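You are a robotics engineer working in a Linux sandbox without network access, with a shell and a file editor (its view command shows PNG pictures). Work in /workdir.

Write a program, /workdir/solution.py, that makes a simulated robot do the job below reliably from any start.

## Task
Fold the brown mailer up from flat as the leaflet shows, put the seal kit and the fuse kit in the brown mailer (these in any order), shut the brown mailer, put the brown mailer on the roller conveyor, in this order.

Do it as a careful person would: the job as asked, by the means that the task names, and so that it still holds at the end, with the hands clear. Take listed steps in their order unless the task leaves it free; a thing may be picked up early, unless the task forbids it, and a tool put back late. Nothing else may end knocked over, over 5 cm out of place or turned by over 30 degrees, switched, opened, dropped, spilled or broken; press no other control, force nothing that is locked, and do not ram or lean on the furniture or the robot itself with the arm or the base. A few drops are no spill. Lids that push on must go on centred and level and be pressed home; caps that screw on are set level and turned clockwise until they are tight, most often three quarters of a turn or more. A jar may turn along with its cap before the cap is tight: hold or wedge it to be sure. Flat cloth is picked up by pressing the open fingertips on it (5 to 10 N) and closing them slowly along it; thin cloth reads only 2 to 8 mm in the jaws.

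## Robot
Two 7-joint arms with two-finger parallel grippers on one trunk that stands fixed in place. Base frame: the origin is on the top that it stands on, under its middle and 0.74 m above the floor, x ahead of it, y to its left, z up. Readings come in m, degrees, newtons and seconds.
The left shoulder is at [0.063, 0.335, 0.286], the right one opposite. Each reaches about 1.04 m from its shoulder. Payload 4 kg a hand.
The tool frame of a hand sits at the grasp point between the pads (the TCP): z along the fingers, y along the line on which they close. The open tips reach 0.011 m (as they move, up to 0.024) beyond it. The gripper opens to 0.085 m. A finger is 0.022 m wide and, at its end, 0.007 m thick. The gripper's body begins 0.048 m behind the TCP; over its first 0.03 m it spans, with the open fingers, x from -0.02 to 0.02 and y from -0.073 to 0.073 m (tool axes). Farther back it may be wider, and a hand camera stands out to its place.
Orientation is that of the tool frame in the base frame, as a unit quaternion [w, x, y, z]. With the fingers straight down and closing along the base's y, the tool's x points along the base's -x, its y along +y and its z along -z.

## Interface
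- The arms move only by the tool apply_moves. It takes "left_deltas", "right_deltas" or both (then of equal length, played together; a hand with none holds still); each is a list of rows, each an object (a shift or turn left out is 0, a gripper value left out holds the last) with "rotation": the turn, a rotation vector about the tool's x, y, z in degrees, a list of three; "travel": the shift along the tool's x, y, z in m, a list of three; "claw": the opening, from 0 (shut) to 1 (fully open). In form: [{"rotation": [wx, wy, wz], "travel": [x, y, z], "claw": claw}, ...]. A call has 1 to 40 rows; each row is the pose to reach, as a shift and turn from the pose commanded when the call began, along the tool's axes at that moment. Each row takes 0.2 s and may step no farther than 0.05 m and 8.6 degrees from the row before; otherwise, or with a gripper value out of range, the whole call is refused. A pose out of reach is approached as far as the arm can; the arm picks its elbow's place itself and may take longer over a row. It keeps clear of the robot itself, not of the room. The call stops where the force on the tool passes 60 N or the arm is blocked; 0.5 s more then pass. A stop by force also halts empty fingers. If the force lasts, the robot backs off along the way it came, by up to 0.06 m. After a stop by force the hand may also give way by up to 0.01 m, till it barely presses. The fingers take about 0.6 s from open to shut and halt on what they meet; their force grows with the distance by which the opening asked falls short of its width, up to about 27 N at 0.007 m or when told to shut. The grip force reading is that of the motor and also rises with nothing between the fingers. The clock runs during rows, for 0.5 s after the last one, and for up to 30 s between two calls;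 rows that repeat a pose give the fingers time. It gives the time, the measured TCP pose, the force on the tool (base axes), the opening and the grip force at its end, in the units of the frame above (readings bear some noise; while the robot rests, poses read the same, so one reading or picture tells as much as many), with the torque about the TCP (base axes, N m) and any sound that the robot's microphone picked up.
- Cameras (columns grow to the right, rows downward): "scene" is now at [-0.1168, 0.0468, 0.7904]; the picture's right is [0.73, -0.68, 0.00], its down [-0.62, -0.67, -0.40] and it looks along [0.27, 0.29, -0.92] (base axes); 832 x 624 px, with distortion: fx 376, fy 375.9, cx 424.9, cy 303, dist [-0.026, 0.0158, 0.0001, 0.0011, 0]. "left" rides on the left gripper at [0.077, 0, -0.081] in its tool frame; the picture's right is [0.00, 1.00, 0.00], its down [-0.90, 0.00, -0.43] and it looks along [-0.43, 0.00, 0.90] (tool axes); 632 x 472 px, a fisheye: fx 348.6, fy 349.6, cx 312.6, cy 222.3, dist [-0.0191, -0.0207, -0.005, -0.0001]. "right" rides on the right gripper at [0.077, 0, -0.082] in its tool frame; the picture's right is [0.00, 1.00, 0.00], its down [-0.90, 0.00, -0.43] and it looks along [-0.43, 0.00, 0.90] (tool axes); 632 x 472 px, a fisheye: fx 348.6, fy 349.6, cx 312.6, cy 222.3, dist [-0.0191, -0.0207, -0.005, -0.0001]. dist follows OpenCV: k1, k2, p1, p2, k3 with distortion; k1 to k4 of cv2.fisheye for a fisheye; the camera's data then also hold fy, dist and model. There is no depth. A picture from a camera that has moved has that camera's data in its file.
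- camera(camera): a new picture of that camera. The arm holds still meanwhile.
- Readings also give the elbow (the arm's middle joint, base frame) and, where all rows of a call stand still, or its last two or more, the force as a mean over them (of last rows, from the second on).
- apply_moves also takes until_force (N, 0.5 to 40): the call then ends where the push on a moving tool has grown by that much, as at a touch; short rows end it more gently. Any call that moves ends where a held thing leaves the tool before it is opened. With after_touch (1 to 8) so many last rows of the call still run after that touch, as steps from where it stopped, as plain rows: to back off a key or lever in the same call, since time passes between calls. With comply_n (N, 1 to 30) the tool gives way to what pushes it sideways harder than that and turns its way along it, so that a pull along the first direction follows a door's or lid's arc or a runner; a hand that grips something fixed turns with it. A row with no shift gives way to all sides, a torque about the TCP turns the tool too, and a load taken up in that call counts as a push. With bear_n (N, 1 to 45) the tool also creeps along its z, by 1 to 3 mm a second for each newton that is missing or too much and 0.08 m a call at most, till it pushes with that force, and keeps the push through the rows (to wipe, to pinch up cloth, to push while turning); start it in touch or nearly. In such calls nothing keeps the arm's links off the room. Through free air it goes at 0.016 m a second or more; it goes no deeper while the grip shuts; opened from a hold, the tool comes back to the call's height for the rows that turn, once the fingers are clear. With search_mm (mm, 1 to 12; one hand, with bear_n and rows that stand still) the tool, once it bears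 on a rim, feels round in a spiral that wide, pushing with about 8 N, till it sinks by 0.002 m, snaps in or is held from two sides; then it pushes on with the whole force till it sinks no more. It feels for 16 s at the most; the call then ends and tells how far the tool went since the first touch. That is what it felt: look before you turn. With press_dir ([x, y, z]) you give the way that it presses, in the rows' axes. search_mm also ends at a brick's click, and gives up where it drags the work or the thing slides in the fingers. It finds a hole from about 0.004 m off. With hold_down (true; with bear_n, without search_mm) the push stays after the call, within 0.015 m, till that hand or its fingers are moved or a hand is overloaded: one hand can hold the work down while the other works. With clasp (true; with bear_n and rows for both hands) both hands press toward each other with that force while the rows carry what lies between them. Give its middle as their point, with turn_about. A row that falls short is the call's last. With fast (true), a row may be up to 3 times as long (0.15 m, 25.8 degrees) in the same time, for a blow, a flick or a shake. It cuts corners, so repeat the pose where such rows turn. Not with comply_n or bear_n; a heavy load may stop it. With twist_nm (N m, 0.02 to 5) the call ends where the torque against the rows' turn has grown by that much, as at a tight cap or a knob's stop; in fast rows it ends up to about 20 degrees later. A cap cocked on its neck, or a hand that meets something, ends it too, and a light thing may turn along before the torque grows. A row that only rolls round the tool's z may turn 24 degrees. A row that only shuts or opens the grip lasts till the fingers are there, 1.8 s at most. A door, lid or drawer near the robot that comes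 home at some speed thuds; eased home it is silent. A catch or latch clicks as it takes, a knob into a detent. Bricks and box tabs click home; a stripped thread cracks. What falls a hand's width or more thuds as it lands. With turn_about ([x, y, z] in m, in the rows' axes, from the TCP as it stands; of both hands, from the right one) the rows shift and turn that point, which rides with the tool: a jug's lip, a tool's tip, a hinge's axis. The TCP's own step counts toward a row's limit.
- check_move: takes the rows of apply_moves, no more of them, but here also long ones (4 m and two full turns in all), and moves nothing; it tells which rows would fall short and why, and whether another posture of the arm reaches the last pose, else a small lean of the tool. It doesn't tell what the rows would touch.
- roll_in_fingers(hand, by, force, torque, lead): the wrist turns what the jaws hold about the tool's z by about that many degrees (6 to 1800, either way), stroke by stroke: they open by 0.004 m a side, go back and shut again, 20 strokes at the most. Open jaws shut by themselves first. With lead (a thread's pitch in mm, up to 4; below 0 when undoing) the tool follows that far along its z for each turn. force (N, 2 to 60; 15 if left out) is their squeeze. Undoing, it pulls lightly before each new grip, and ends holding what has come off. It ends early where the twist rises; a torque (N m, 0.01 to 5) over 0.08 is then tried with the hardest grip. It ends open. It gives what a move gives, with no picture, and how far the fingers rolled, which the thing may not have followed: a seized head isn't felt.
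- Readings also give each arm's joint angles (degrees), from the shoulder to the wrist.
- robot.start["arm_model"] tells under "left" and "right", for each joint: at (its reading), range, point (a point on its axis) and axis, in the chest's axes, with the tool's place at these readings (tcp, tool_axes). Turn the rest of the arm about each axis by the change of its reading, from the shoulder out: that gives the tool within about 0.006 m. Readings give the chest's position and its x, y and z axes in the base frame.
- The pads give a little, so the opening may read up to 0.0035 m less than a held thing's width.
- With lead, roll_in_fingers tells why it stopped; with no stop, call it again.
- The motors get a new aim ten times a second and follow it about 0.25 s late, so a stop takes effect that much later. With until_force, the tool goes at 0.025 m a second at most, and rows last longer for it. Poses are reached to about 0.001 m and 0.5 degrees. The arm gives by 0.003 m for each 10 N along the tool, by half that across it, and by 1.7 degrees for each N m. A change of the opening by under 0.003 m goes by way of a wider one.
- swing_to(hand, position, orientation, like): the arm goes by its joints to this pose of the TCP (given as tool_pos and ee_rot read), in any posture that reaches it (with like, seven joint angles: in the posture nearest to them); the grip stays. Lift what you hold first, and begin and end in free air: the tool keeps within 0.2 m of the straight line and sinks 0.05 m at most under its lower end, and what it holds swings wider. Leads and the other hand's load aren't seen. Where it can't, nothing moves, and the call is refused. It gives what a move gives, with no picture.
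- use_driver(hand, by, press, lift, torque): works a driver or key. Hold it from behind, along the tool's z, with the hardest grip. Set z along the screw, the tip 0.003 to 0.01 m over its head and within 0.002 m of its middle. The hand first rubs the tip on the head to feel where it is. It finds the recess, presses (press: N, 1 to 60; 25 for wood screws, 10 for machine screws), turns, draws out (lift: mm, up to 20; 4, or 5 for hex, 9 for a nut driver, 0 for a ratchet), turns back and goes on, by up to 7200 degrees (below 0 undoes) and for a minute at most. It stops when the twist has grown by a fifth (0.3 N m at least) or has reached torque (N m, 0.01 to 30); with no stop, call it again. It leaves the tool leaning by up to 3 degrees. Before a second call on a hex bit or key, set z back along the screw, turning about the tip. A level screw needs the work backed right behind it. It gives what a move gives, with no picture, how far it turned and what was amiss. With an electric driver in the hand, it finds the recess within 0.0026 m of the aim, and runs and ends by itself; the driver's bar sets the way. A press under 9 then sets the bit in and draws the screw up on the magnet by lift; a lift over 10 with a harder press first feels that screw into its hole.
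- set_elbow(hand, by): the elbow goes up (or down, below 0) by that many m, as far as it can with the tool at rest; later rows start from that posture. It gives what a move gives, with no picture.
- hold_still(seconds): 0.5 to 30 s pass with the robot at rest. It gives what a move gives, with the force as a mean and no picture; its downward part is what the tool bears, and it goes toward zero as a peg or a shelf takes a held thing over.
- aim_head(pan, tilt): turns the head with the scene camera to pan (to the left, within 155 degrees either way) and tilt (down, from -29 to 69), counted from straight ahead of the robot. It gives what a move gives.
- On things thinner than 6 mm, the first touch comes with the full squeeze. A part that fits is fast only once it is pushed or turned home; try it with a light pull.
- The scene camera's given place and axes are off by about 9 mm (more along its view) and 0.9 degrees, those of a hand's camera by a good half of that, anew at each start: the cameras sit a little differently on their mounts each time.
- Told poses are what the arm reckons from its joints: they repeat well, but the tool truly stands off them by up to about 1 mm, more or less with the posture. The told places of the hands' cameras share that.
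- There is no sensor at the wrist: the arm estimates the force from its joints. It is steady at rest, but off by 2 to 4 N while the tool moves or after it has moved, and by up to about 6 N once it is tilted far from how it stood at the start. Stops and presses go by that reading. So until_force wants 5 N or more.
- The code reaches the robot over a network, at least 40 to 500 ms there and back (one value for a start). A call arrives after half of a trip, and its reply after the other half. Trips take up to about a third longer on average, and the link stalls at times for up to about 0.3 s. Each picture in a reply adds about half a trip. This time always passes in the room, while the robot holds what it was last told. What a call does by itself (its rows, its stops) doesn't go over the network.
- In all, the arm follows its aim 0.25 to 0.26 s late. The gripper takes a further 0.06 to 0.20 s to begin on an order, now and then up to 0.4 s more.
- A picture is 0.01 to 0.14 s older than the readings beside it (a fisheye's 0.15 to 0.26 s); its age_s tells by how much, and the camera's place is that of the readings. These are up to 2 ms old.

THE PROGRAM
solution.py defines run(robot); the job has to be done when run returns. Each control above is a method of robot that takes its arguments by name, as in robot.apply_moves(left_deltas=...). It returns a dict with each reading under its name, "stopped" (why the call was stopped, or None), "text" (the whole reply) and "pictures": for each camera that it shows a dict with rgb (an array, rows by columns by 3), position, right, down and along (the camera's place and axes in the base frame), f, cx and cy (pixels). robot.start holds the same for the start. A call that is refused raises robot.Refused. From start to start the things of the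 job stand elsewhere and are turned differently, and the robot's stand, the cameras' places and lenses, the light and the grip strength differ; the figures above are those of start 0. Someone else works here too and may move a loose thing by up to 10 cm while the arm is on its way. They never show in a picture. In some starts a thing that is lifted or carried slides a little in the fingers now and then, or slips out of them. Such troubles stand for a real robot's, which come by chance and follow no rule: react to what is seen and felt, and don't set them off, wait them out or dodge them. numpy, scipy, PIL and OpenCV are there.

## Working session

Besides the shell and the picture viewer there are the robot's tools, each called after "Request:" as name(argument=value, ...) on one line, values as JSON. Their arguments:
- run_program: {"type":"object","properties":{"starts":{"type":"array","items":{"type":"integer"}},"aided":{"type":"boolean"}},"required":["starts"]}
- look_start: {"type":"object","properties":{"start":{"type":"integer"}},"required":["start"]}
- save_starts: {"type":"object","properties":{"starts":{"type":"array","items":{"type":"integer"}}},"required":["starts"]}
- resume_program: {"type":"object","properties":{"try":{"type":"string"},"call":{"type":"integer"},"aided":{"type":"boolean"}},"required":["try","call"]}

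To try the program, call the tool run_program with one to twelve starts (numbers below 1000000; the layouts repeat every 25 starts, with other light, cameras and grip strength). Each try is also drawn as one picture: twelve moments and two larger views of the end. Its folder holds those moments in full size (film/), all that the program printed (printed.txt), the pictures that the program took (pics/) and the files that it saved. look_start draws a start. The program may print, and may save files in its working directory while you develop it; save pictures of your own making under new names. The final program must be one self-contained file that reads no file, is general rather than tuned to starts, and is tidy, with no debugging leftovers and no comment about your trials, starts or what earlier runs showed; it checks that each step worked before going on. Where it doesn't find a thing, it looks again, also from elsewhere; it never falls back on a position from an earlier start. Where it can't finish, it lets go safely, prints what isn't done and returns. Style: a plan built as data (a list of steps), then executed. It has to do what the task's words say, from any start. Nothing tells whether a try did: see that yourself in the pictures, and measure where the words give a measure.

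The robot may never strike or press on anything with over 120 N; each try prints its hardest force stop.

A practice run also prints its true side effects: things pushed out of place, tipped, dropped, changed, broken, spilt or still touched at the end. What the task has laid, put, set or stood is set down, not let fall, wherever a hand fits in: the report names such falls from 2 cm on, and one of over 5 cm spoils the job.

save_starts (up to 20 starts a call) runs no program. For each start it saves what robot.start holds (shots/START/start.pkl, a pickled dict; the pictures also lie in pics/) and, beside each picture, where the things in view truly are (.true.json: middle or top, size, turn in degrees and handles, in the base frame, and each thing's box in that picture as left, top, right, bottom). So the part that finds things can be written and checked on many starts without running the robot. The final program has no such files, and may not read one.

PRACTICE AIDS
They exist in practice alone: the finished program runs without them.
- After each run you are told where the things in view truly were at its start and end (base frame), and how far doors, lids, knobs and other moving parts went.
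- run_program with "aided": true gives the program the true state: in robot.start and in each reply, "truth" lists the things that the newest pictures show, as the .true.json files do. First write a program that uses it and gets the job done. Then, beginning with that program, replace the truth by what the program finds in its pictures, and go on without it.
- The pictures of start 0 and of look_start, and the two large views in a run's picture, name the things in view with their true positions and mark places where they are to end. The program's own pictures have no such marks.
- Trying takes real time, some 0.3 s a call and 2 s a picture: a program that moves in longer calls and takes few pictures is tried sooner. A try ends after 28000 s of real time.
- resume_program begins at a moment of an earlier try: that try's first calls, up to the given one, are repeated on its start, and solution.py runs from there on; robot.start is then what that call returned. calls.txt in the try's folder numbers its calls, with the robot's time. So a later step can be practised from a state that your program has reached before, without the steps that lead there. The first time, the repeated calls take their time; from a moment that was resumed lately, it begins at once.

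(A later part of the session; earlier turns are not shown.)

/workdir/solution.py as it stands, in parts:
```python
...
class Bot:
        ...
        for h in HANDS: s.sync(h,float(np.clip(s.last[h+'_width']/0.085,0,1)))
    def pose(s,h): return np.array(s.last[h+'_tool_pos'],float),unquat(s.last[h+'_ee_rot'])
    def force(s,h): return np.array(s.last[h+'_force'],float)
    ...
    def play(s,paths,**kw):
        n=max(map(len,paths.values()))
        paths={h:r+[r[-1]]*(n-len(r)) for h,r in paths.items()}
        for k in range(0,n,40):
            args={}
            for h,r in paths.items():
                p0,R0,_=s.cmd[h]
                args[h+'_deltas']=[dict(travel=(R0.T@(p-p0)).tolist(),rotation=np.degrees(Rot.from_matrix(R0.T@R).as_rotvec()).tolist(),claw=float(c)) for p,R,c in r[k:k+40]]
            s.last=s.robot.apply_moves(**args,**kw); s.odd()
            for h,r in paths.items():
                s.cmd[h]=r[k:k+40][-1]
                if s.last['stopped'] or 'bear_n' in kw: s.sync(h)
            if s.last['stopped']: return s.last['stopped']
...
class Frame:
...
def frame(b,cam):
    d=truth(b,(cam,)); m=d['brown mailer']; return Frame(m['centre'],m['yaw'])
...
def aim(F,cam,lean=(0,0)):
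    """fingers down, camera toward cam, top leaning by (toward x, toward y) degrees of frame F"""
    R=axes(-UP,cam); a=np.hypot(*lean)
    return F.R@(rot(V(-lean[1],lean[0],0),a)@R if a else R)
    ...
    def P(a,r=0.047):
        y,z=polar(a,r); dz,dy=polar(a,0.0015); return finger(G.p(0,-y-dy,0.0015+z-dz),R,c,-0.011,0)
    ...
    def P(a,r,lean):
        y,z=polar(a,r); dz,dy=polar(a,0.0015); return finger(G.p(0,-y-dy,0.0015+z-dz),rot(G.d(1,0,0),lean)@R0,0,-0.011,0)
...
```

View /workdir/w/a.png

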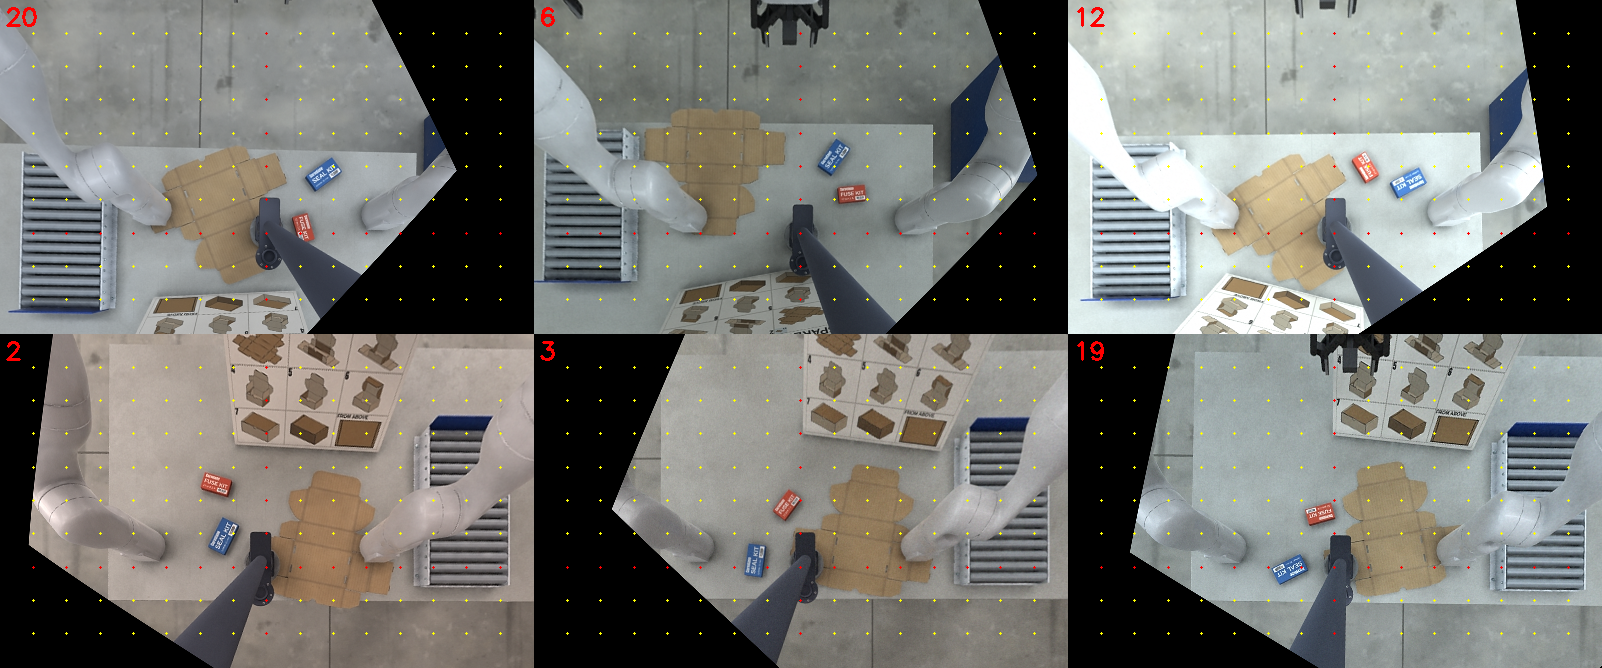

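```bash
cd /workdir; mkdir -p s; cat > s/a_core.py <<'E'
"""Folds a mailer up from its flat blank, packs two kits in it, shuts it and sets it on the conveyor.

Lengths are in metres and angles in degrees. The mailer's frame has its origin under the middle of the
floor panel, x along its length and y toward the lid; `side` (+1 or -1) names the end at +x or -x.
"""
import itertools
from typing import NamedTuple

import cv2
import numpy as np
from scipy.optimize import least_squares
from scipy.spatial.transform import Rotation


class Trouble(Exception):
    """A step did not have its effect."""


def expect(condition, complaint):
    if not condition:
        raise Trouble(complaint)


# ---------------------------------------------------------------- geometry

X, Y, UP = np.eye(3)


def vec(*values):
    return np.array(values, float)


def unit(v):
    return np.asarray(v, float) / np.linalg.norm(v)


def turn(axis, angle):
    return Rotation.from_rotvec(unit(axis) * np.radians(angle)).as_matrix()


def turn_between(a, b):
    """The rotation vector that takes the axes a to the axes b, in the axes a."""
    return np.degrees(Rotation.from_matrix(a.T @ b).as_rotvec())


def polar(angle, radius=1.0):
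    return radius * vec(np.cos(np.radians(angle)), np.sin(np.radians(angle)))


def wrap(angle):
    return (angle + 180) % 360 - 180


def axes(fingers, camera):
    """Tool axes from the way the fingers point and the side that the camera is on."""
    z = unit(fingers)
    x = unit(camera - z * (camera @ z))
    return np.column_stack([x, np.cross(z, x), z])


class Frame(NamedTuple):
    """A place and heading on the table."""
    x: float
    y: float
    yaw: float

    @property
    def axes(self):
        return turn(UP, self.yaw)

    def point(self, *local):
        return vec(self.x, self.y, 0) + self.axes @ vec(*local)

    def way(self, *local):
        return self.axes @ vec(*local)

    def child(self, x, y, yaw=0.0):
        return Frame(*self.point(x, y, 0)[:2], self.yaw + yaw)

    def toward(self, other, part):
        return Frame(*(vec(*self) + part * vec(other.x - self.x, other.y - self.y, wrap(other.yaw - self.yaw))))

    def near(self, other, distance, angle):
        return np.hypot(self.x - other.x, self.y - other.y) < distance and abs(wrap(self.yaw - other.yaw)) < angle

    def down(self, camera, lean_x=0.0, lean_y=0.0):
        """Tool axes with the fingers down, the camera toward `camera` and the wrist leaning toward x and y."""
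        lean = Rotation.from_rotvec(np.radians([-lean_y, lean_x, 0])).as_matrix()
        return self.axes @ lean @ axes(-UP, camera)


# ---------------------------------------------------------------- the hands and arms

HANDS = ("left", "right")
OTHER = {"left": "right", "right": "left"}
SIGN = {"left": 1, "right": -1}
OPENING = 0.085
FINGER_HALF_WIDTH = 0.011
FINGER_THICKNESS = 0.007
UPPER_ARM, FOREARM, WRIST_TO_TCP = 0.4208, 0.3143, 0.3095
JOINT_LIMITS = vec(175, 126, 175, 145, 175, 117, 175)
SWING_HEIGHT = 0.30


class Pose(NamedTuple):
    p: np.ndarray
    axes: np.ndarray
    claw: float

    def shifted(self, shift):
        return self._replace(p=self.p + shift)

    def backed(self, distance):
        return self.shifted(-distance * self.axes[:, 2])

    def opened(self, claw):
        return self._replace(claw=claw)

    @property
    def tip(self):
        return self.p + self.axes[:, 2] * finger_reach(self.claw)


def finger_reach(claw):
    """How far the fingertips stand beyond the TCP at this opening."""
    return np.sqrt(0.0575 ** 2 - (0.0426 * claw - 0.0056) ** 2) - 0.033


def tip_at(point, tool, claw, x=0.0, y=0.0):
    """The pose that brings the spot (x, y) of the plane through the fingertips to `point`."""
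    return Pose(point - tool @ vec(x, y, finger_reach(claw)), tool, claw)


def shoulder(hand):
    return vec(0.06, 0.33 * SIGN[hand], 0.2857)


def posture(hand, pose):
    """Joint angles, elbow and wrist for a pose, with the elbow up; None where it is out of reach."""
    start, wrist = shoulder(hand), pose.p - pose.axes[:, 2] * WRIST_TO_TCP
    span = np.linalg.norm(wrist - start)
    if not UPPER_ARM - FOREARM < span < UPPER_ARM + FOREARM:
        return None
    line = (wrist - start) / span
    along = (UPPER_ARM ** 2 - FOREARM ** 2 + span ** 2) / (2 * span)
    elbow = start + line * along + unit(UP - line * line[2]) * np.sqrt(UPPER_ARM ** 2 - along ** 2)
    heading = np.degrees(np.arctan2(line[1], line[0]))
    link, angles = turn(UP, heading), [heading]
    upper, fore = link.T @ (elbow - start), link.T @ (wrist - elbow)
    raised, bent = np.degrees(np.arctan2(upper[0], upper[2])), np.degrees(np.arctan2(fore[0], fore[2]))
    angles += [raised, 0, (bent - raised) % 360]
    link = link @ turn(Y, bent)
    z = link.T @ pose.axes[:, 2]
    angles += [np.degrees(np.arctan2(z[1], z[0])), np.degrees(np.arccos(np.clip(z[2], -1, 1)))]
    x = (link @ turn(UP, angles[4]) @ turn(Y, angles[5])).T @ -pose.axes[:, 0]
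    angles.append(np.degrees(np.arctan2(x[1], x[0])))
    s = SIGN[hand]
    return vec(*angles) * vec(-s, 1, s, 1, s, 1, s), elbow, wrist


def arm_balls(hand, pose, elbow, wrist):
    """Balls (x, y, z, radius) that cover a hand and its arm."""
    jaw, knuckle = OPENING / 2 * pose.claw, 0.042 + 0.013 * pose.claw
    local = [(0, s * y, z, r) for s in (1, -1)
             for y, z, r in ((jaw + 0.004, 0.01, 0.012), (jaw + 0.015, -0.015, 0.016), (knuckle, -0.055, 0.021))]
    local += [(0, 0, -z, 0.043) for z in (0.09, 0.14, 0.2, 0.26)]
    local += [(0.083, 0, -0.093, 0.024), (-0.038, 0, -0.095, 0.02), (0.058, 0.018, -0.147, 0.034), (0.058, -0.018, -0.147, 0.034)]
    local = np.array(local)
    links = np.vstack([np.linspace(wrist, elbow, 6), np.linspace(elbow, shoulder(hand), 7)[1:5]])
    return np.vstack([np.column_stack([pose.p + local[:, :3] @ pose.axes.T, local[:, 3]]),
                      np.column_stack([links, np.full(len(links), 0.047)])])


# Upright posts of the robot: x, y, radius, bottom, top.
POSTS = [(0, 0, 0.046, 0, 0.09), (-0.005, 0, 0.028, 0, 0.9), (0.04, 0, 0.028, 0.08, 0.1), (-0.07, 0, 0.032, 0, 0.03),
         (0.06, 0.33, 0.047, 0, 0.3), (0.06, -0.33, 0.047, 0, 0.3)]


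def leeway(hand, pose):
    """The least room that a pose leaves to the robot's posts and to the joints' ends (2 mm a degree)."""
    found = posture(hand, pose)
    if found is None:
        return -1.0
    angles, elbow, wrist = found
    x, y, z, radius = arm_balls(hand, pose, elbow, wrist).T
    rooms = [0.002 * np.min(JOINT_LIMITS - abs(angles)), 0.002 * (angles[3] - 15)]
    for px, py, thick, bottom, top in POSTS:
        beside = np.hypot(x - px, y - py) - thick
        beyond = np.maximum(0, np.maximum(z - top, bottom - z))
        rooms.append(np.min(np.where(beyond > 0, np.hypot(np.maximum(beside, 0), beyond), beside) - radius))
    return min(rooms)


class Arms:
    """Moves the hands through poses given in the base frame and keeps the latest readings."""

    def __init__(self, robot):
        self.robot, self.reading, self.sounds, self.aim = robot, dict(robot.start), "", {}
        for hand in HANDS:
            self.aim[hand] = self.measured(hand, min(1.0, self.width(hand) / OPENING))

    def note(self, reply):
        self.reading.update(reply)
        self.sounds += str(reply.get("heard") or "")
        return reply.get("stopped")

    def measured(self, hand, claw=None):
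        w, x, y, z = self.reading[hand + "_ee_rot"]
        return Pose(vec(*self.reading[hand + "_tool_pos"]), Rotation.from_quat([x, y, z, w]).as_matrix(),
                    self.aim[hand].claw if claw is None else claw)

    def width(self, hand):
        return self.reading[hand + "_width"]

    def force(self, hand):
        return vec(*self.reading[hand + "_force"])

    def rows(self, hand, poses, step=0.03, twist=7.0):
        """The poses with as many between them as keep each row within `step` and `twist`."""
        rows, last = [], self.aim[hand]
        for pose in poses:
            spin = turn_between(last.axes, pose.axes)
            count = max(1, int(np.ceil(max(np.linalg.norm(pose.p - last.p) / step, np.linalg.norm(spin) / twist))))
            rows += [Pose(last.p + t * (pose.p - last.p), last.axes @ Rotation.from_rotvec(np.radians(t * spin)).as_matrix(),
                          last.claw + t * (pose.claw - last.claw)) for t in np.arange(1, count + 1) / count]
            last = pose
        return rows

    def deltas(self, hand, rows):
        start = self.aim[hand]
        return [{"travel": (start.axes.T @ (row.p - start.p)).tolist(), "rotation": turn_between(start.axes, row.axes).tolist(),
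                 "claw": float(np.clip(row.claw, 0, 1))} for row in rows]

    def play(self, paths, **options):
        """Runs rows for one hand or both; returns why they were stopped, if they were."""
        count = max(map(len, paths.values()))
        for first in range(0, count, 40):
            part = {hand: (rows + rows[-1:] * count)[first:min(count, first + 40)] for hand, rows in paths.items()}
            stopped = self.note(self.robot.apply_moves(**{hand + "_deltas": self.deltas(hand, rows) for hand, rows in part.items()}, **options))
            for hand, rows in part.items():
                fell_short = np.linalg.norm(self.measured(hand).p - rows[-1].p) > 0.03
                self.aim[hand] = self.measured(hand, rows[-1].claw) if stopped or fell_short or "bear_n" in options else rows[-1]
            if stopped:
                return stopped
        return None

    def move(self, hand, *poses, step=0.03, twist=7.0, pause=0):
        """Goes through the poses, and on from there where a flap that slid off the fingers ended the call."""
        poses += poses[-1:] * pause
        for _ in range(4):
            rows = self.rows(hand, poses, step, twist)
            stopped = self.play({hand: rows})
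            if not stopped:
                break
            expect("left the tool" in stopped, f"the {hand} hand was stopped: {stopped}")
            poses = tuple(rows[int(np.argmin([np.linalg.norm(row.p - self.aim[hand].p) for row in rows])):])
        expect(np.linalg.norm(self.aim[hand].p - poses[-1].p) < 0.005, f"the {hand} hand did not get where it was sent")

    def feel(self, hand, pose, force=6):
        """Moves slowly toward a pose; tells whether something was touched on the way."""
        return bool(self.play({hand: self.rows(hand, [pose], step=0.002)}, until_force=force))

    def bear(self, hand, force):
        """Presses down with a hand and leaves it pressing."""
        pose = self.aim[hand]
        self.play({hand: [pose] * 5}, bear_n=force, hold_down=True, press_dir=(pose.axes.T @ -UP).tolist())

    def settle(self, hand):
        """Takes the measured pose for the commanded one and returns to the aim, so that no drift is left."""
        goal = self.aim[hand]
        self.move(hand, goal, goal)
        self.aim[hand] = self.measured(hand)
        self.move(hand, goal, goal)

    def wait(self, seconds):
        self.note(self.robot.hold_still(seconds=seconds))

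    @staticmethod
    def overhead(hand, pose):
        """A pose above the given one, high enough to swing from and within the arm's reach."""
        pose = pose.shifted(UP * max(0, SWING_HEIGHT - pose.tip[2]))
        while np.linalg.norm(pose.backed(WRIST_TO_TCP).p - shoulder(hand)) > UPPER_ARM + FOREARM - 0.02:
            pose = pose.shifted(0.01 * unit((shoulder(hand) - pose.p) * vec(1, 1, 0)))
        return pose

    def travel(self, hand, goal):
        """Goes up, over by the joints, which puts the elbow up again, and down to the goal."""
        start, end = self.overhead(hand, self.aim[hand]), self.overhead(hand, goal)
        self.move(hand, start.opened(goal.claw) if self.aim[hand].tip[2] > 0.2 else start, step=0.045)
        x, y, z, w = Rotation.from_matrix(end.axes).as_quat()
        like = np.clip(posture(hand, end)[0], 2 - JOINT_LIMITS, JOINT_LIMITS - 2)
        try:
            stopped = self.note(self.robot.swing_to(hand=hand, position=end.p.tolist(), orientation=[w, x, y, z], like=like.tolist()))
        except self.robot.Refused as refusal:
            raise Trouble(f"the {hand} arm found no way: {refusal}")
        self.aim[hand] = self.measured(hand)
        expect(not stopped, f"the {hand} arm was stopped: {stopped}")
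        self.move(hand, end, goal, step=0.045)

    def rest(self, hand):
        """Takes a hand out of the way, to its own side."""
        goal = Pose(vec(0.36, 0.46 * SIGN[hand], 0.34), axes(-UP, X), self.aim[hand].claw)
        if np.linalg.norm(self.aim[hand].p - goal.p) > 0.02:
            self.travel(hand, goal)
E
cat > s/c_fold.py <<'E'


# ---------------------------------------------------------------- folding

# Card keeps about 0.6 of a fold that is held for a while, so each crease is taken well beyond its place.
CREASE_SECONDS = 15
LEDGE_CLAW = 0.55
LEDGE_OFFSET = OPENING / 2 * LEDGE_CLAW + FINGER_THICKNESS / 2


def on_panel(lengths, angles):
    """Reach, height and slope at the end of a chain of panels, on the outer face of the last one."""
    slopes = np.cumsum(angles)
    reach, height = sum(polar(slope, length) for length, slope in zip(lengths, slopes))
    down, out = polar(slopes[-1], CARD / 2)
    return reach + out, CARD / 2 + height - down, slopes[-1]


def press_down(arms, hand, point, tool, claw, force=35):
    """Sets the fingertips on a point of the mailer and leaves them pressing there."""
    above = tip_at(point + 0.009 * UP, tool, claw)
    arms.travel(hand, above.backed(0.1))
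    arms.move(hand, above.backed(0.07))
    touched_early = arms.feel(hand, above, 8)
    expect(not touched_early and arms.feel(hand, above.shifted(-0.022 * UP)), "the holding hand did not land where it should")
    arms.bear(hand, force)


def let_go(arms, hand):
    """Takes a pressing hand off the mailer."""
    pose = arms.measured(hand).shifted(0.015 * UP)
    arms.move(hand, pose, pose)
    arms.aim[hand] = arms.measured(hand)
    arms.move(hand, pose.backed(0.11))


class Flap:
    """A flat flap that one hand lifts off the table: it lies along -y of `hinge` and is `length` long."""

    def __init__(self, arms, hand, hinge, length):
        self.arms, self.hand, self.hinge, self.length = arms, hand, hinge, length
        self.tool = hinge.down(-Y)
        self.first = np.sign(self.tool[:, 1] @ hinge.way(1, 0, 0))

    def finger(self, which, reach, height, lean=0.0, roll=0.0, yaw=0.0):
        """The pose that has the leading edge of a fingertip (+1, -1, or 0 for between them) at this spot."""
        tool = turn(self.hinge.way(1, 0, 0), lean) @ turn(self.hinge.way(0, -1, 0), roll) @ turn(UP, yaw) @ self.tool
        return tip_at(self.hinge.point(which * LEDGE_OFFSET, -reach, height), tool, LEDGE_CLAW,
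                      -FINGER_HALF_WIDTH, which * self.first * LEDGE_OFFSET)

    def get_under(self):
        """One fingertip pushes on the cut edge and raises it by friction; the other slips in below."""
        arms, hand, edge = self.arms, self.hand, self.length
        arms.travel(hand, self.finger(1, edge + 0.008, 0.08, yaw=6))
        arms.move(hand, self.finger(1, edge + 0.008, 0.006, yaw=6))
        arms.settle(hand)
        arms.feel(hand, self.finger(1, edge + 0.008, -0.003, yaw=6), 5)
        low = max(arms.measured(hand).tip[2], -0.001) + 0.0005
        expect(low < 0.0027, "the fingers came down on the flap, not beside it")
        beside = self.finger(1, edge + 0.008, low, yaw=6)
        arms.move(hand, beside, beside, self.finger(1, edge - 0.003, low, yaw=6), step=0.003)
        edge -= 0.0035
        arms.move(hand, self.finger(1, edge, low + 0.0095, roll=9, yaw=6), self.finger(1, edge, low + 0.0095, roll=9),
                  self.finger(-1, edge, low + 0.001, roll=9, yaw=-6), step=0.002, twist=2)

    def lifting(self, reach, height, lean, progress, depth):
        """A pose with the second finger `depth` under the edge; the hand comes square as `progress` goes to 1."""
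        left = 1 - min(1.0, progress)
        pose = self.finger(-1, reach - 0.003 * left, height, lean, 9 * left, -6 * left)
        return pose.backed(-depth)


def raise_front_wall(arms, box, hand):
    flap = Flap(arms, hand, box.child(0, -FLOOR_Y), WALL)
    flap.get_under()
    arms.move(hand, *[flap.lifting(*(polar(a, WALL) + vec(0, CARD / 2)), min(22, 0.6 * (a - 10)), (a - 10) / 30, 0.009)
                      for a in range(20, 71, 10)], step=0.004, twist=3)

    def pushing(angle):
        return flap.finger(0, *on_panel([0.047], [angle])[:2], lean=22)

    arms.move(hand, *map(pushing, np.linspace(80, 157, 12)))
    arms.wait(CREASE_SECONDS)
    arms.move(hand, *map(pushing, np.linspace(150, 70, 8)), pushing(70).shifted(0.08 * UP))


def raise_back_wall(arms, box, hand):
    """Lifts the wall by the far end of the lid, lets it sink back, and then folds it over from low behind."""
    flap = Flap(arms, hand, box.child(0, FLOOR_Y, 180), WALL + LID + TUCK - 0.0003)
    flap.get_under()

    def lifting(angle, depth):
        reach, height, slope = on_panel((WALL, LID, TUCK), (angle, min(0.42 * angle, 13), min(0.12 * angle, 3)))
        lean = min(1.2 * slope, 35)
        if slope < 90 - lean:
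            return flap.lifting(reach, height + CARD / 2, lean, slope / 16, depth)
        return flap.lifting(*(vec(reach, height) - polar(slope, depth)), lean, 1, 0)

    arms.move(hand, *[lifting(a, 0.011 + 0.0001 * a) for a in (4, 8, 12, 16, 20, 25, 30, 35, *np.linspace(40, 98, 9))], step=0.02, twist=3)
    arms.move(hand, *[lifting(a, 0.02) for a in np.linspace(90, 20, 8)])

    def pushing(angle, radius=0.046):
        reach, height, _ = on_panel([radius], [angle])
        tool = turn(flap.hinge.way(1, 0, 0), np.interp(angle, (60, 150), (43, 35))) @ flap.tool
        return tip_at(flap.hinge.point(0, -reach, height), tool, 0, -FINGER_HALF_WIDTH)

    arms.move(hand, pushing(20, 0.22), pushing(7, 0.17), pushing(28), step=0.015)
    arms.move(hand, *map(pushing, np.linspace(32, 166, 28)))
    arms.wait(CREASE_SECONDS)
    arms.move(hand, *map(pushing, np.linspace(160, 55, 10)), pushing(25, 0.06), pushing(8, 0.17), pushing(15, 0.25), pushing(40, 0.31))


def fold_ears(arms, box, hand, side):
    """Swings the two ears of one end inward, pushing low down with the shut fingers."""
    tool = box.down(-Y, 45 * side)

    def at(x, y, z):
        return tip_at(box.point(side * x, y, z), tool, 0)

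    def pushing(wall, angle):
        cos, sin = polar(angle)
        off = CARD / 2 + 0.005 * abs(sin) + FINGER_HALF_WIDTH * abs(cos)
        return at(EAR_X + 0.038 * cos + off * sin, wall * (FLOOR_Y - 0.038 * sin + off * cos), 0.009)

    arms.travel(hand, at(0.17, -0.1, 0.1))
    for wall in (-1, 1):
        arms.move(hand, at(0.16, wall * 0.1, 0.02), at(0.113, wall * 0.1, 0.009))
        arms.move(hand, *[pushing(wall, a) for a in np.linspace(-20, 155, 22)], pause=15)
        arms.move(hand, *[pushing(wall, a) for a in np.linspace(155, 70, 8)], at(0.16, 0, 0.02))
    arms.move(hand, at(0.17, 0, 0.1))


def raise_side(arms, box, hand, side):
    """Stands the outer wall up against the ears and breaks the two creases at its top."""
    length = SIDE_WALL + RIM + INNER_WALL + 0.002
    flap = Flap(arms, hand, box.child(side * FLOOR_X, 0, 90 * side), length)
    flap.get_under()
    arms.move(hand, *[flap.lifting(*(polar(a, length) + vec(0, CARD / 2)), min(a / 2, 15), a / 20, 0.012)
                      for a in (8, 12, 16, 20, 30, 40, 50, 60, 70)], step=0.008, twist=3)
    folds = ((80, 0, 0.047), (90, 0, 0.047), (93, 10, 0.047), (93, 25, 0.047), (93, 45, 0.047), (93, 60, 0.04),
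             (93, 70, 0.03), (93, 80, 0.022), (93, 90, 0.018))
    arms.move(hand, *[flap.finger(0, *on_panel((SIDE_WALL, RIM, out), (wall, top / 2, top / 2))[:2], lean=15)
                      for wall, top, out in folds], step=0.005, pause=2)
    pose = arms.aim[hand]
    arms.move(hand, *[pose.shifted(box.way(side * x, 0, z)) for x, z in ((0, 0.04), (0.03, 0.06), (0.09, 0.06))], step=0.01)


def roll_side(arms, box, hand, side):
    """With the jaws astride the wall, combs the inner wall down and pinches it against the outer one."""
    outside = FLOOR_X + CARD / 2

    def astride(x, z, lean, gap, back=0.0):
        tool = box.down(-Y, lean * side)
        inner = np.sign(tool[:, 1] @ box.way(-side, 0, 0))
        return tip_at(box.point(side * x, 0, z), tool, gap / OPENING, 0, inner * (gap / 2 + back))

    def folding(wall, top, out, clear=0.0):
        reach, height, slope = on_panel((SIDE_WALL, RIM, out), (wall, top / 2, top / 2))
        return astride(FLOOR_X + reach + clear, height + clear, 15, 0.06, np.interp(slope, (150, 180), (FINGER_THICKNESS, 0)))

    arms.move(hand, folding(45, 50, 0.04, 0.04))
    arms.move(hand, folding(45, 50, 0.04), folding(60, 60, 0.04), folding(75, 70, 0.035), folding(88, 80, 0.03), step=0.008)
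    comb = ((0.06, 0.064, 15, 0.105), (0.062, 0.06, 14, 0.094), (0.062, 0.054, 9, 0.09), (0.06, 0.044, 4, outside),
            (0.059, 0.034, 0, outside), (0.058, 0.014, 0, outside))
    arms.move(hand, *[astride(x, z, lean, outer - x) for x, z, lean, outer in comb], step=0.003)
    for z, gap in ((0.015, 0.024), (0.016, 0.016), (0.017, 0.008), (0.018, 0)):
        held = max(min(gap + 0.004, arms.width(hand)), DOUBLE_WALL)
        arms.move(hand, astride(outside - held, z, 0, held).opened(gap / OPENING), step=0.003, pause=2)
    expect(0.007 < arms.width(hand) < 0.013, "the inner wall did not come down against the outer one")


def latch_side(arms, box, hand, side):
    """Strokes the pinched inner wall down, and presses on its rim, till the tabs click into the floor."""
    tool = box.down(-Y)

    def astride(z, gap):
        return tip_at(box.point(side * (FLOOR_X + CARD / 2 - DOUBLE_WALL / 2), 0, z), tool, DOUBLE_WALL / OPENING).opened(gap / OPENING)

    def on_rim(z):
        return tip_at(box.point(side * 0.079, 0, z), tool, 0)

    arms.sounds = ""
    for _ in range(3):
        arms.move(hand, astride(0.009, 0), step=0.002, pause=2)
        arms.move(hand, astride(0.009, 0.005), astride(0.007, 0.005), astride(0.007, 0.008), step=0.001, pause=3)
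        DEBUG('stroke', hand)
        arms.move(hand, astride(0.012, 0.03), pause=2)
        arms.move(hand, astride(0.085, 0.03))
        arms.move(hand, on_rim(0.085), pause=2)
        arms.move(hand, on_rim(0.066), on_rim(0.053), step=0.003, pause=2)
        DEBUG('rim', hand)
        arms.move(hand, on_rim(0.085))
        if arms.sounds.count("click") >= 2:
            return
        arms.move(hand, astride(0.085, 0.05), pause=1)
        arms.move(hand, astride(0.018, 0.05), astride(0.018, 0), pause=4)
    raise Trouble("the tabs did not click home")


def slide(arms, hand, box, stops, along):
    """Takes the front wall between the fingers at x = `along` and slides the mailer through the stops."""
    def pinching(frame, z, claw, camera):
        return tip_at(frame.point(along, -FLOOR_Y - 0.02 * z, z), frame.down(camera, 0, -1), claw)

    frames = [a.toward(b, t) for a, b in zip([box] + stops, stops) for t in np.linspace(0, 1, 12)]
    camera = max((X, -X), key=lambda c: sum(min(0.03, leeway(hand, pinching(f, 0.03, 0, c))) for f in frames)
                 - np.abs(np.diff([posture(hand, pinching(f, 0.03, 0, c))[0][6] for f in frames])).max() / 100)
    arms.travel(hand, pinching(box, 0.09, 0.4, camera))
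    arms.move(hand, pinching(box, 0.03, 0.4, camera))
    arms.move(hand, pinching(box, 0.03, 0, camera), pause=3)
    expect(0.001 < arms.width(hand) < 0.005, "the front wall is not between the fingers")
    arms.move(hand, *[pinching(f, 0.03, 0, camera) for f in frames], step=0.012, twist=4)
    arms.move(hand, pinching(stops[-1], 0.03, 0.4, camera), pause=2)
    arms.move(hand, pinching(stops[-1], 0.11, 0.4, camera))


class Lid(NamedTuple):
    """The lid's axes when it is `angle` forward of upright: across it, off its inner face, and along it."""
    box: Frame
    angle: float

    def way(self, across, off, along):
        return self.box.axes @ turn(X, self.angle) @ vec(across, -off, along)

    def point(self, across, off, along):
        return self.box.point(0, FLOOR_Y + 0.001, CARD / 2 + WALL) + self.way(across, off, along)


def front_finger_at(lid, point, tool, gap, back):
    """The pose with a spot of the fingertip that is before the lid, `back` behind its pad, at `point`."""
    front = np.sign(tool[:, 1] @ lid.way(0, 1, 0))
    return tip_at(point, tool, gap / OPENING, 0, front * (gap / 2 + back))


def crease_wing(arms, box, hand, side, lid_angle, gap):
    """From the side, one finger swings the wing round; then the jaws press it back onto the lid."""
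    def pose(angle, out, off, opening, back=0.0):
        lid = Lid(box, angle)
        cos, sin = polar(35)
        tool = axes(-lid.way(side * cos, 0, sin), lid.way(side * sin, 0, -cos))
        return front_finger_at(lid, lid.point(side * (WING_X + out), off, 0.058), tool, opening, back)

    def swinging(angle):
        out, off = polar(angle, 0.034) + polar(angle - 90, 0.002)
        out += 0.006 * np.sin(np.radians(angle))
        return pose(lid_angle + np.interp(angle, (0, 60, 120), (0, 8, 5)), out, off, np.interp(angle, (0, 70), (0.005, 0.06)),
                    np.interp(angle, (60, 120), (FINGER_THICKNESS, 0)))

    arms.travel(hand, pose(lid_angle, 0.11, -0.022, 0.005))
    arms.move(hand, pose(lid_angle, 0.034, -0.022, 0.005), step=0.015)
    for a in (0, 30, 60, 90, 115):
        arms.move(hand, *[swinging(x) for x in np.linspace(max(0, a - 25), a, 4)], step=0.006)
        DEBUG('wing %d' % a, hand)
    arms.move(hand, swinging(135), pose(lid_angle, -0.027, 0.02, 0.03), step=0.004)
    DEBUG('wing 135', hand)
    arms.move(hand, pose(lid_angle, -0.027, gap - CARD / 2, gap), step=0.003, pause=3)
    DEBUG('wing shut', hand)
    return pose
E
cat > s/b_model.py <<'E'


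# ---------------------------------------------------------------- the mailer

CARD = 0.003
FLOOR_X, FLOOR_Y = 0.088, 0.054
WALL, LID, TUCK = 0.0585, 0.1048, 0.052
SIDE_WALL, RIM, INNER_WALL = 0.059, 0.0067, 0.0558
EAR_X, WING_X = 0.085, 0.0765
DOUBLE_WALL = 0.0097
E
cat > s/dev.py <<'E'


np.set_printoptions(suppress=True,precision=4,linewidth=200)
SHORT={'brown mailer ':'','left ':'L','right ':'R',' wall':'','front':'F','back':'B',' ear':'e','outer':'o','inner':'i','lid wing':'w','tuck flap':'tuck',' top':'t'}
DEV={'known':{}}
def truth(cams):
    arms=DEV['arms']; d={}
    for c in cams:
        t=arms.robot.camera(camera=c).get('truth',[])
        if isinstance(t,dict): t=t.get('things',t)
        for x in t: d[x['name']]=x
    return d
def DEBUG(tag,*hands,cams=None):
    arms=DEV['arms']
    if DEV.get('mock'): return
    t=f"{tag} t={arms.reading['time']:.0f}"
    for h in hands:
        t+=f" |{h[0]} e={((arms.measured(h).p-arms.aim[h].p)*1000).round().astype(int)} F={arms.force(h).round().astype(int)} w={arms.width(h)}"
    d=truth(cams or hands[:1] or ('scene',)); m=d.get('brown mailer',{}); t+=f" | {m.get('centre')} {m.get('yaw')}"
    if m.get('tilt'): t+=f" tilt {m['tilt']}"
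    for n,x in sorted(d.items()):
        if 'mailer' in n and 'now' in x:
            for a,c in SHORT.items(): n=n.replace(a,c)
            if abs(DEV['known'].get(n,0)-x['now'])>0.7: t+=f" {n}={x['now']:.0f}"; DEV['known'][n]=x['now']
    print(t,arms.sounds); return d
def true_frame(cams,name='brown mailer'):
    for c in cams:
        m=truth((c,)).get(name)
        if m: return Frame(*m['centre'][:2],m['yaw'])
def begin(robot):
    arms=DEV['arms']=Arms(robot); note=arms.note
    def noisy(reply):
        for k,v in reply.items():
            if 'reach' in k or 'clear' in k or k=='heard': print('  !',round(reply.get('time',0)),k[:30],str(v)[:110])
        return note(reply)
    arms.note=noisy
    return arms
E
cat > w/mk <<'E'
cd /workdir; cat s/a_*.py s/b_*.py s/c_*.py s/d_*.py s/dev.py s/exp.py 2>/dev/null > solution.py; python3 -m py_compile solution.py
E
cat > w/mock.py <<'E'
import sys,numpy as np,importlib.util
from scipy.spatial.transform import Rotation as Rot
sp=importlib.util.spec_from_file_location('S','/workdir/solution.py'); S=importlib.util.module_from_spec(sp); sp.loader.exec_module(S)
S.expect=lambda c,m:None; S.DEV['mock']=True
def board(b):  # leaflet of layout B, nearest case
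    x,y,z,r=b.T; t=np.clip((x-0.345)*0.5+z*0.866,0,0.305); d=np.hypot(x-0.345-0.5*t,z-0.866*t)
    return np.min(np.hypot(d,np.maximum(0,np.maximum(y-0.08,-0.42-y)))-r)
class Mock:
    Refused=RuntimeError
    def __init__(s):
        s.P={h:S.Pose(S.vec(.36,.46*S.SIGN[h],.34),S.axes(-S.UP,S.X),0) for h in S.HANDS}; s.t=0; s.start=s.reply(); s.log={}; s.q={}
    def reply(s,stop=None):
        r=dict(stopped=stop,time=s.t,text='',heard='click click')
        for h,p in s.P.items():
            x,y,z,w=Rot.from_matrix(p.axes).as_quat(); r.update({h+'_tool_pos':p.p,h+'_ee_rot':[w,x,y,z],h+'_width':max(.0097,p.claw*.085),h+'_force':[0,0,0]})
        return r
    def low(s,k,v): s.log[k]=min(s.log.get(k,9),v)
    def check(s,hs):
        B={}
        for h,p in s.P.items():
            f=S.posture(h,p)
            if f is None: s.low(h[0]+'.reach',-1); return
            B[h]=S.arm_balls(h,p,f[1],f[2])
            if h in hs:
                m=S.JOINT_LIMITS-abs(f[0]); 
                for j in (3,5,6): s.low(f'{h[0]}.J{j+1}',m[j]/1000)
                if h in s.q and abs(s.q[h]-f[0]).max()>100: s.low(h[0]+'.JUMP',-1)
                s.q[h]=f[0]; L=S.JOINT_LIMITS.copy(); S.JOINT_LIMITS+=999; s.low(h[0]+'.post',S.leeway(h,p)); S.JOINT_LIMITS[:]=L; s.low(h[0]+'.leaf',board(B[h]))
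        a,b=B.values(); s.low('arms',(np.linalg.norm(a[:,None,:3]-b[None,:,:3],axis=2)-a[:,None,3]-b[None,:,3]).min())
    def apply_moves(s,left_deltas=None,right_deltas=None,until_force=None,**kw):
        D={h:d for h,d in (('left',left_deltas),('right',right_deltas)) if d}; P0=dict(s.P)
        for k in range(len(next(iter(D.values())))):
            for h,d in D.items():
                p=P0[h]; s.P[h]=S.Pose(p.p+p.axes@d[k]['travel'],p.axes@Rot.from_rotvec(np.radians(d[k]['rotation'])).as_matrix(),d[k]['claw'])
            s.t+=.2; s.check(D)
            if until_force and s.P[h].tip[2]<0.002: return s.reply('touch')
        return s.reply()
    def swing_to(s,hand,position,orientation,like=None):
        w,x,y,z=orientation; s.P[hand]=S.Pose(np.array(position),Rot.from_quat([x,y,z,w]).as_matrix(),s.P[hand].claw); s.q.pop(hand,0); s.t+=4; return s.reply()
    def hold_still(s,seconds): s.t+=seconds; return s.reply()
    def show(s,tag):
        print(f'{tag:12s} t={s.t:4.0f}',' '.join(f'{k}={v*1000:.0f}' for k,v in sorted(s.log.items()) if v<(0.012 if '.J' in k else 0.035))); s.log={}
E
cat > s/exp.py <<'E'
BACK=Frame(0.19,0.02,-45); S1=Frame(0.19,0,-55); S2=Frame(0.19,0,-125); S3=Frame(0.185,0,-90)
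def hold_far(arms,box,hand,side): press_down(arms,hand,box.point(-0.035*side,0,CARD),box.down(-side*X,-8*side),0)
def free(arms,worker): arms.rest(worker); let_go(arms,OTHER[worker]); arms.rest(OTHER[worker])
def s_front(arms,box,hand):
    press_down(arms,OTHER[hand],box.point(0,0.025,CARD),box.down(Y,0,11),1,30); raise_front_wall(arms,box,hand); DEBUG('front',hand); free(arms,hand)
def s_back(arms,box,hand='left'):
    press_down(arms,OTHER[hand],box.point(0,-0.018,CARD),box.down(-Y,0,-15),1,30); raise_back_wall(arms,box,hand); DEBUG('back',hand); free(arms,hand)
def s_slide(arms,hand,box,stops,along): slide(arms,hand,box,stops,along); DEBUG('slid',hand); arms.rest(hand)
def s_side(arms,box,side,ears,roll):
    hand='right' if side>0 else 'left'; hold_far(arms,box,OTHER[hand],side)
    if ears: fold_ears(arms,box,hand,side); DEBUG('ears',hand)
    if roll:
        raise_side(arms,box,hand,side); DEBUG('up',hand); roll_side(arms,box,hand,side); DEBUG('roll',hand); latch_side(arms,box,hand,side)
    free(arms,hand)
def s_wing(arms,box,side):
    hand='right' if side>0 else 'left'; hold_far(arms,box,OTHER[hand],side); return crease_wing(arms,box,hand,side,-43,0.012)
def run(robot): pass
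E
w/mk; cat > w/m1.py <<'E'
from mock import *
F=S.Frame; m=Mock(); a=S.begin(m); a.note=S.Arms.note.__get__(a)
for yaw in (55,80,100,128):
  for c in ((0.2,0.03),(0.21,0.08)):
    for h in S.HANDS: S.s_front(a,F(*c,yaw),h); m.show(f'fr{yaw} {c} {h[0]}')
for h in S.HANDS: S.s_front(a,F(0.03,-0.165,-90),h); m.show('frontB'+h[0])
for yaw in (55,128):
  for h in S.HANDS: S.s_slide(a,h,F(0.2,0.03,yaw),[F(0.21,0.03,20),S.BACK],0.04); m.show(f'slide{yaw}{h[0]}')
S.s_back(a,S.BACK); m.show('back')
for A,B in ((S.BACK,S.S1),(S.S1,S.S2),(S.S2,S.S1),(S.S1,S.S3)):
  for h in S.HANDS: S.s_slide(a,h,A,[B],-0.05*S.SIGN[h]); m.show(f'sl{B.yaw}{h[0]}')
S.s_side(a,S.S1,1,1,0); m.show('ears+'); S.s_side(a,S.S1,1,0,1); m.show('roll+'); S.s_side(a,S.S2,-1,1,1); m.show('side-')
S.s_wing(a,S.S3,1); m.show('wing+')
E
cd w; python3 m1.py
```

```text
fr55 (0.2, 0.03) l t=  61 arms=7 l.leaf=0 r.post=30
fr55 (0.2, 0.03) r t= 122 arms=7 l.J4=3 r.leaf=0
fr55 (0.21, 0.08) l t= 184 arms=7 l.leaf=-8 r.post=33
fr55 (0.21, 0.08) r t= 245 arms=7 l.J4=-5 r.leaf=-8
fr80 (0.2, 0.03) l t= 306 arms=7 l.leaf=-24 r.post=11
fr80 (0.2, 0.03) r t= 367 arms=7 l.J4=9 l.post=11 r.leaf=-24
fr80 (0.21, 0.08) l t= 428 arms=7 l.leaf=-24 r.post=24
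fr80 (0.21, 0.08) r t= 489 arms=7 l.J4=0 r.leaf=-24
fr100 (0.2, 0.03) l t= 550 arms=7 l.leaf=-24 r.post=-16
fr100 (0.2, 0.03) r t= 611 arms=7 l.post=-16 r.leaf=-24
fr100 (0.21, 0.08) l t= 672 arms=7 l.leaf=-15 r.post=21
fr100 (0.21, 0.08) r t= 734 arms=7 l.J4=6 l.post=21 r.leaf=-15
fr128 (0.2, 0.03) l t= 795 arms=6 l.leaf=15 r.post=25
fr128 (0.2, 0.03) r t= 856 arms=6 l.post=25 r.J6=8 r.leaf=15
fr128 (0.21, 0.08) l t= 917 arms=6 l.J4=11 l.leaf=26 r.post=18
fr128 (0.21, 0.08) r t= 978 arms=6 l.post=18 r.J6=0 r.leaf=26
frontBl      t=1039 arms=6 l.post=-36 r.J4=-13
frontBr      t=1100 arms=6 l.post=27 r.J4=-3
slide55l     t=1120 
slide55r     t=1140 
slide128l    t=1165 l.J4=9
slide128r    t=1190 
back         t=1267 arms=26 l.J6=12 l.leaf=30 r.J4=8 r.post=26
sl-55l       t=1282 l.post=-6
sl-55r       t=1298 r.J4=8
sl-125l      t=1316 l.J4=8 l.post=-6
sl-125r      t=1334 r.J4=8 r.post=-6
sl-55l       t=1352 l.J4=8 l.post=-6
sl-55r       t=1370 r.J4=8 r.post=-6
sl-90l       t=1386 l.J4=10 l.post=-7
sl-90r       t=1402 r.J4=8 r.post=17
ears+        t=1455 l.J4=7 r.J4=2 r.leaf=-43
roll+        t=1528 arms=2 l.J4=7 r.J4=1 r.J7=-4 r.JUMP=-1000 r.leaf=-6
side-        t=1628 arms=2 l.J4=2 l.J7=-4 l.JUMP=-1000 l.leaf=-19 r.J4=7
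wing+        t=1656 l.J4=7 r.leaf=-6
```

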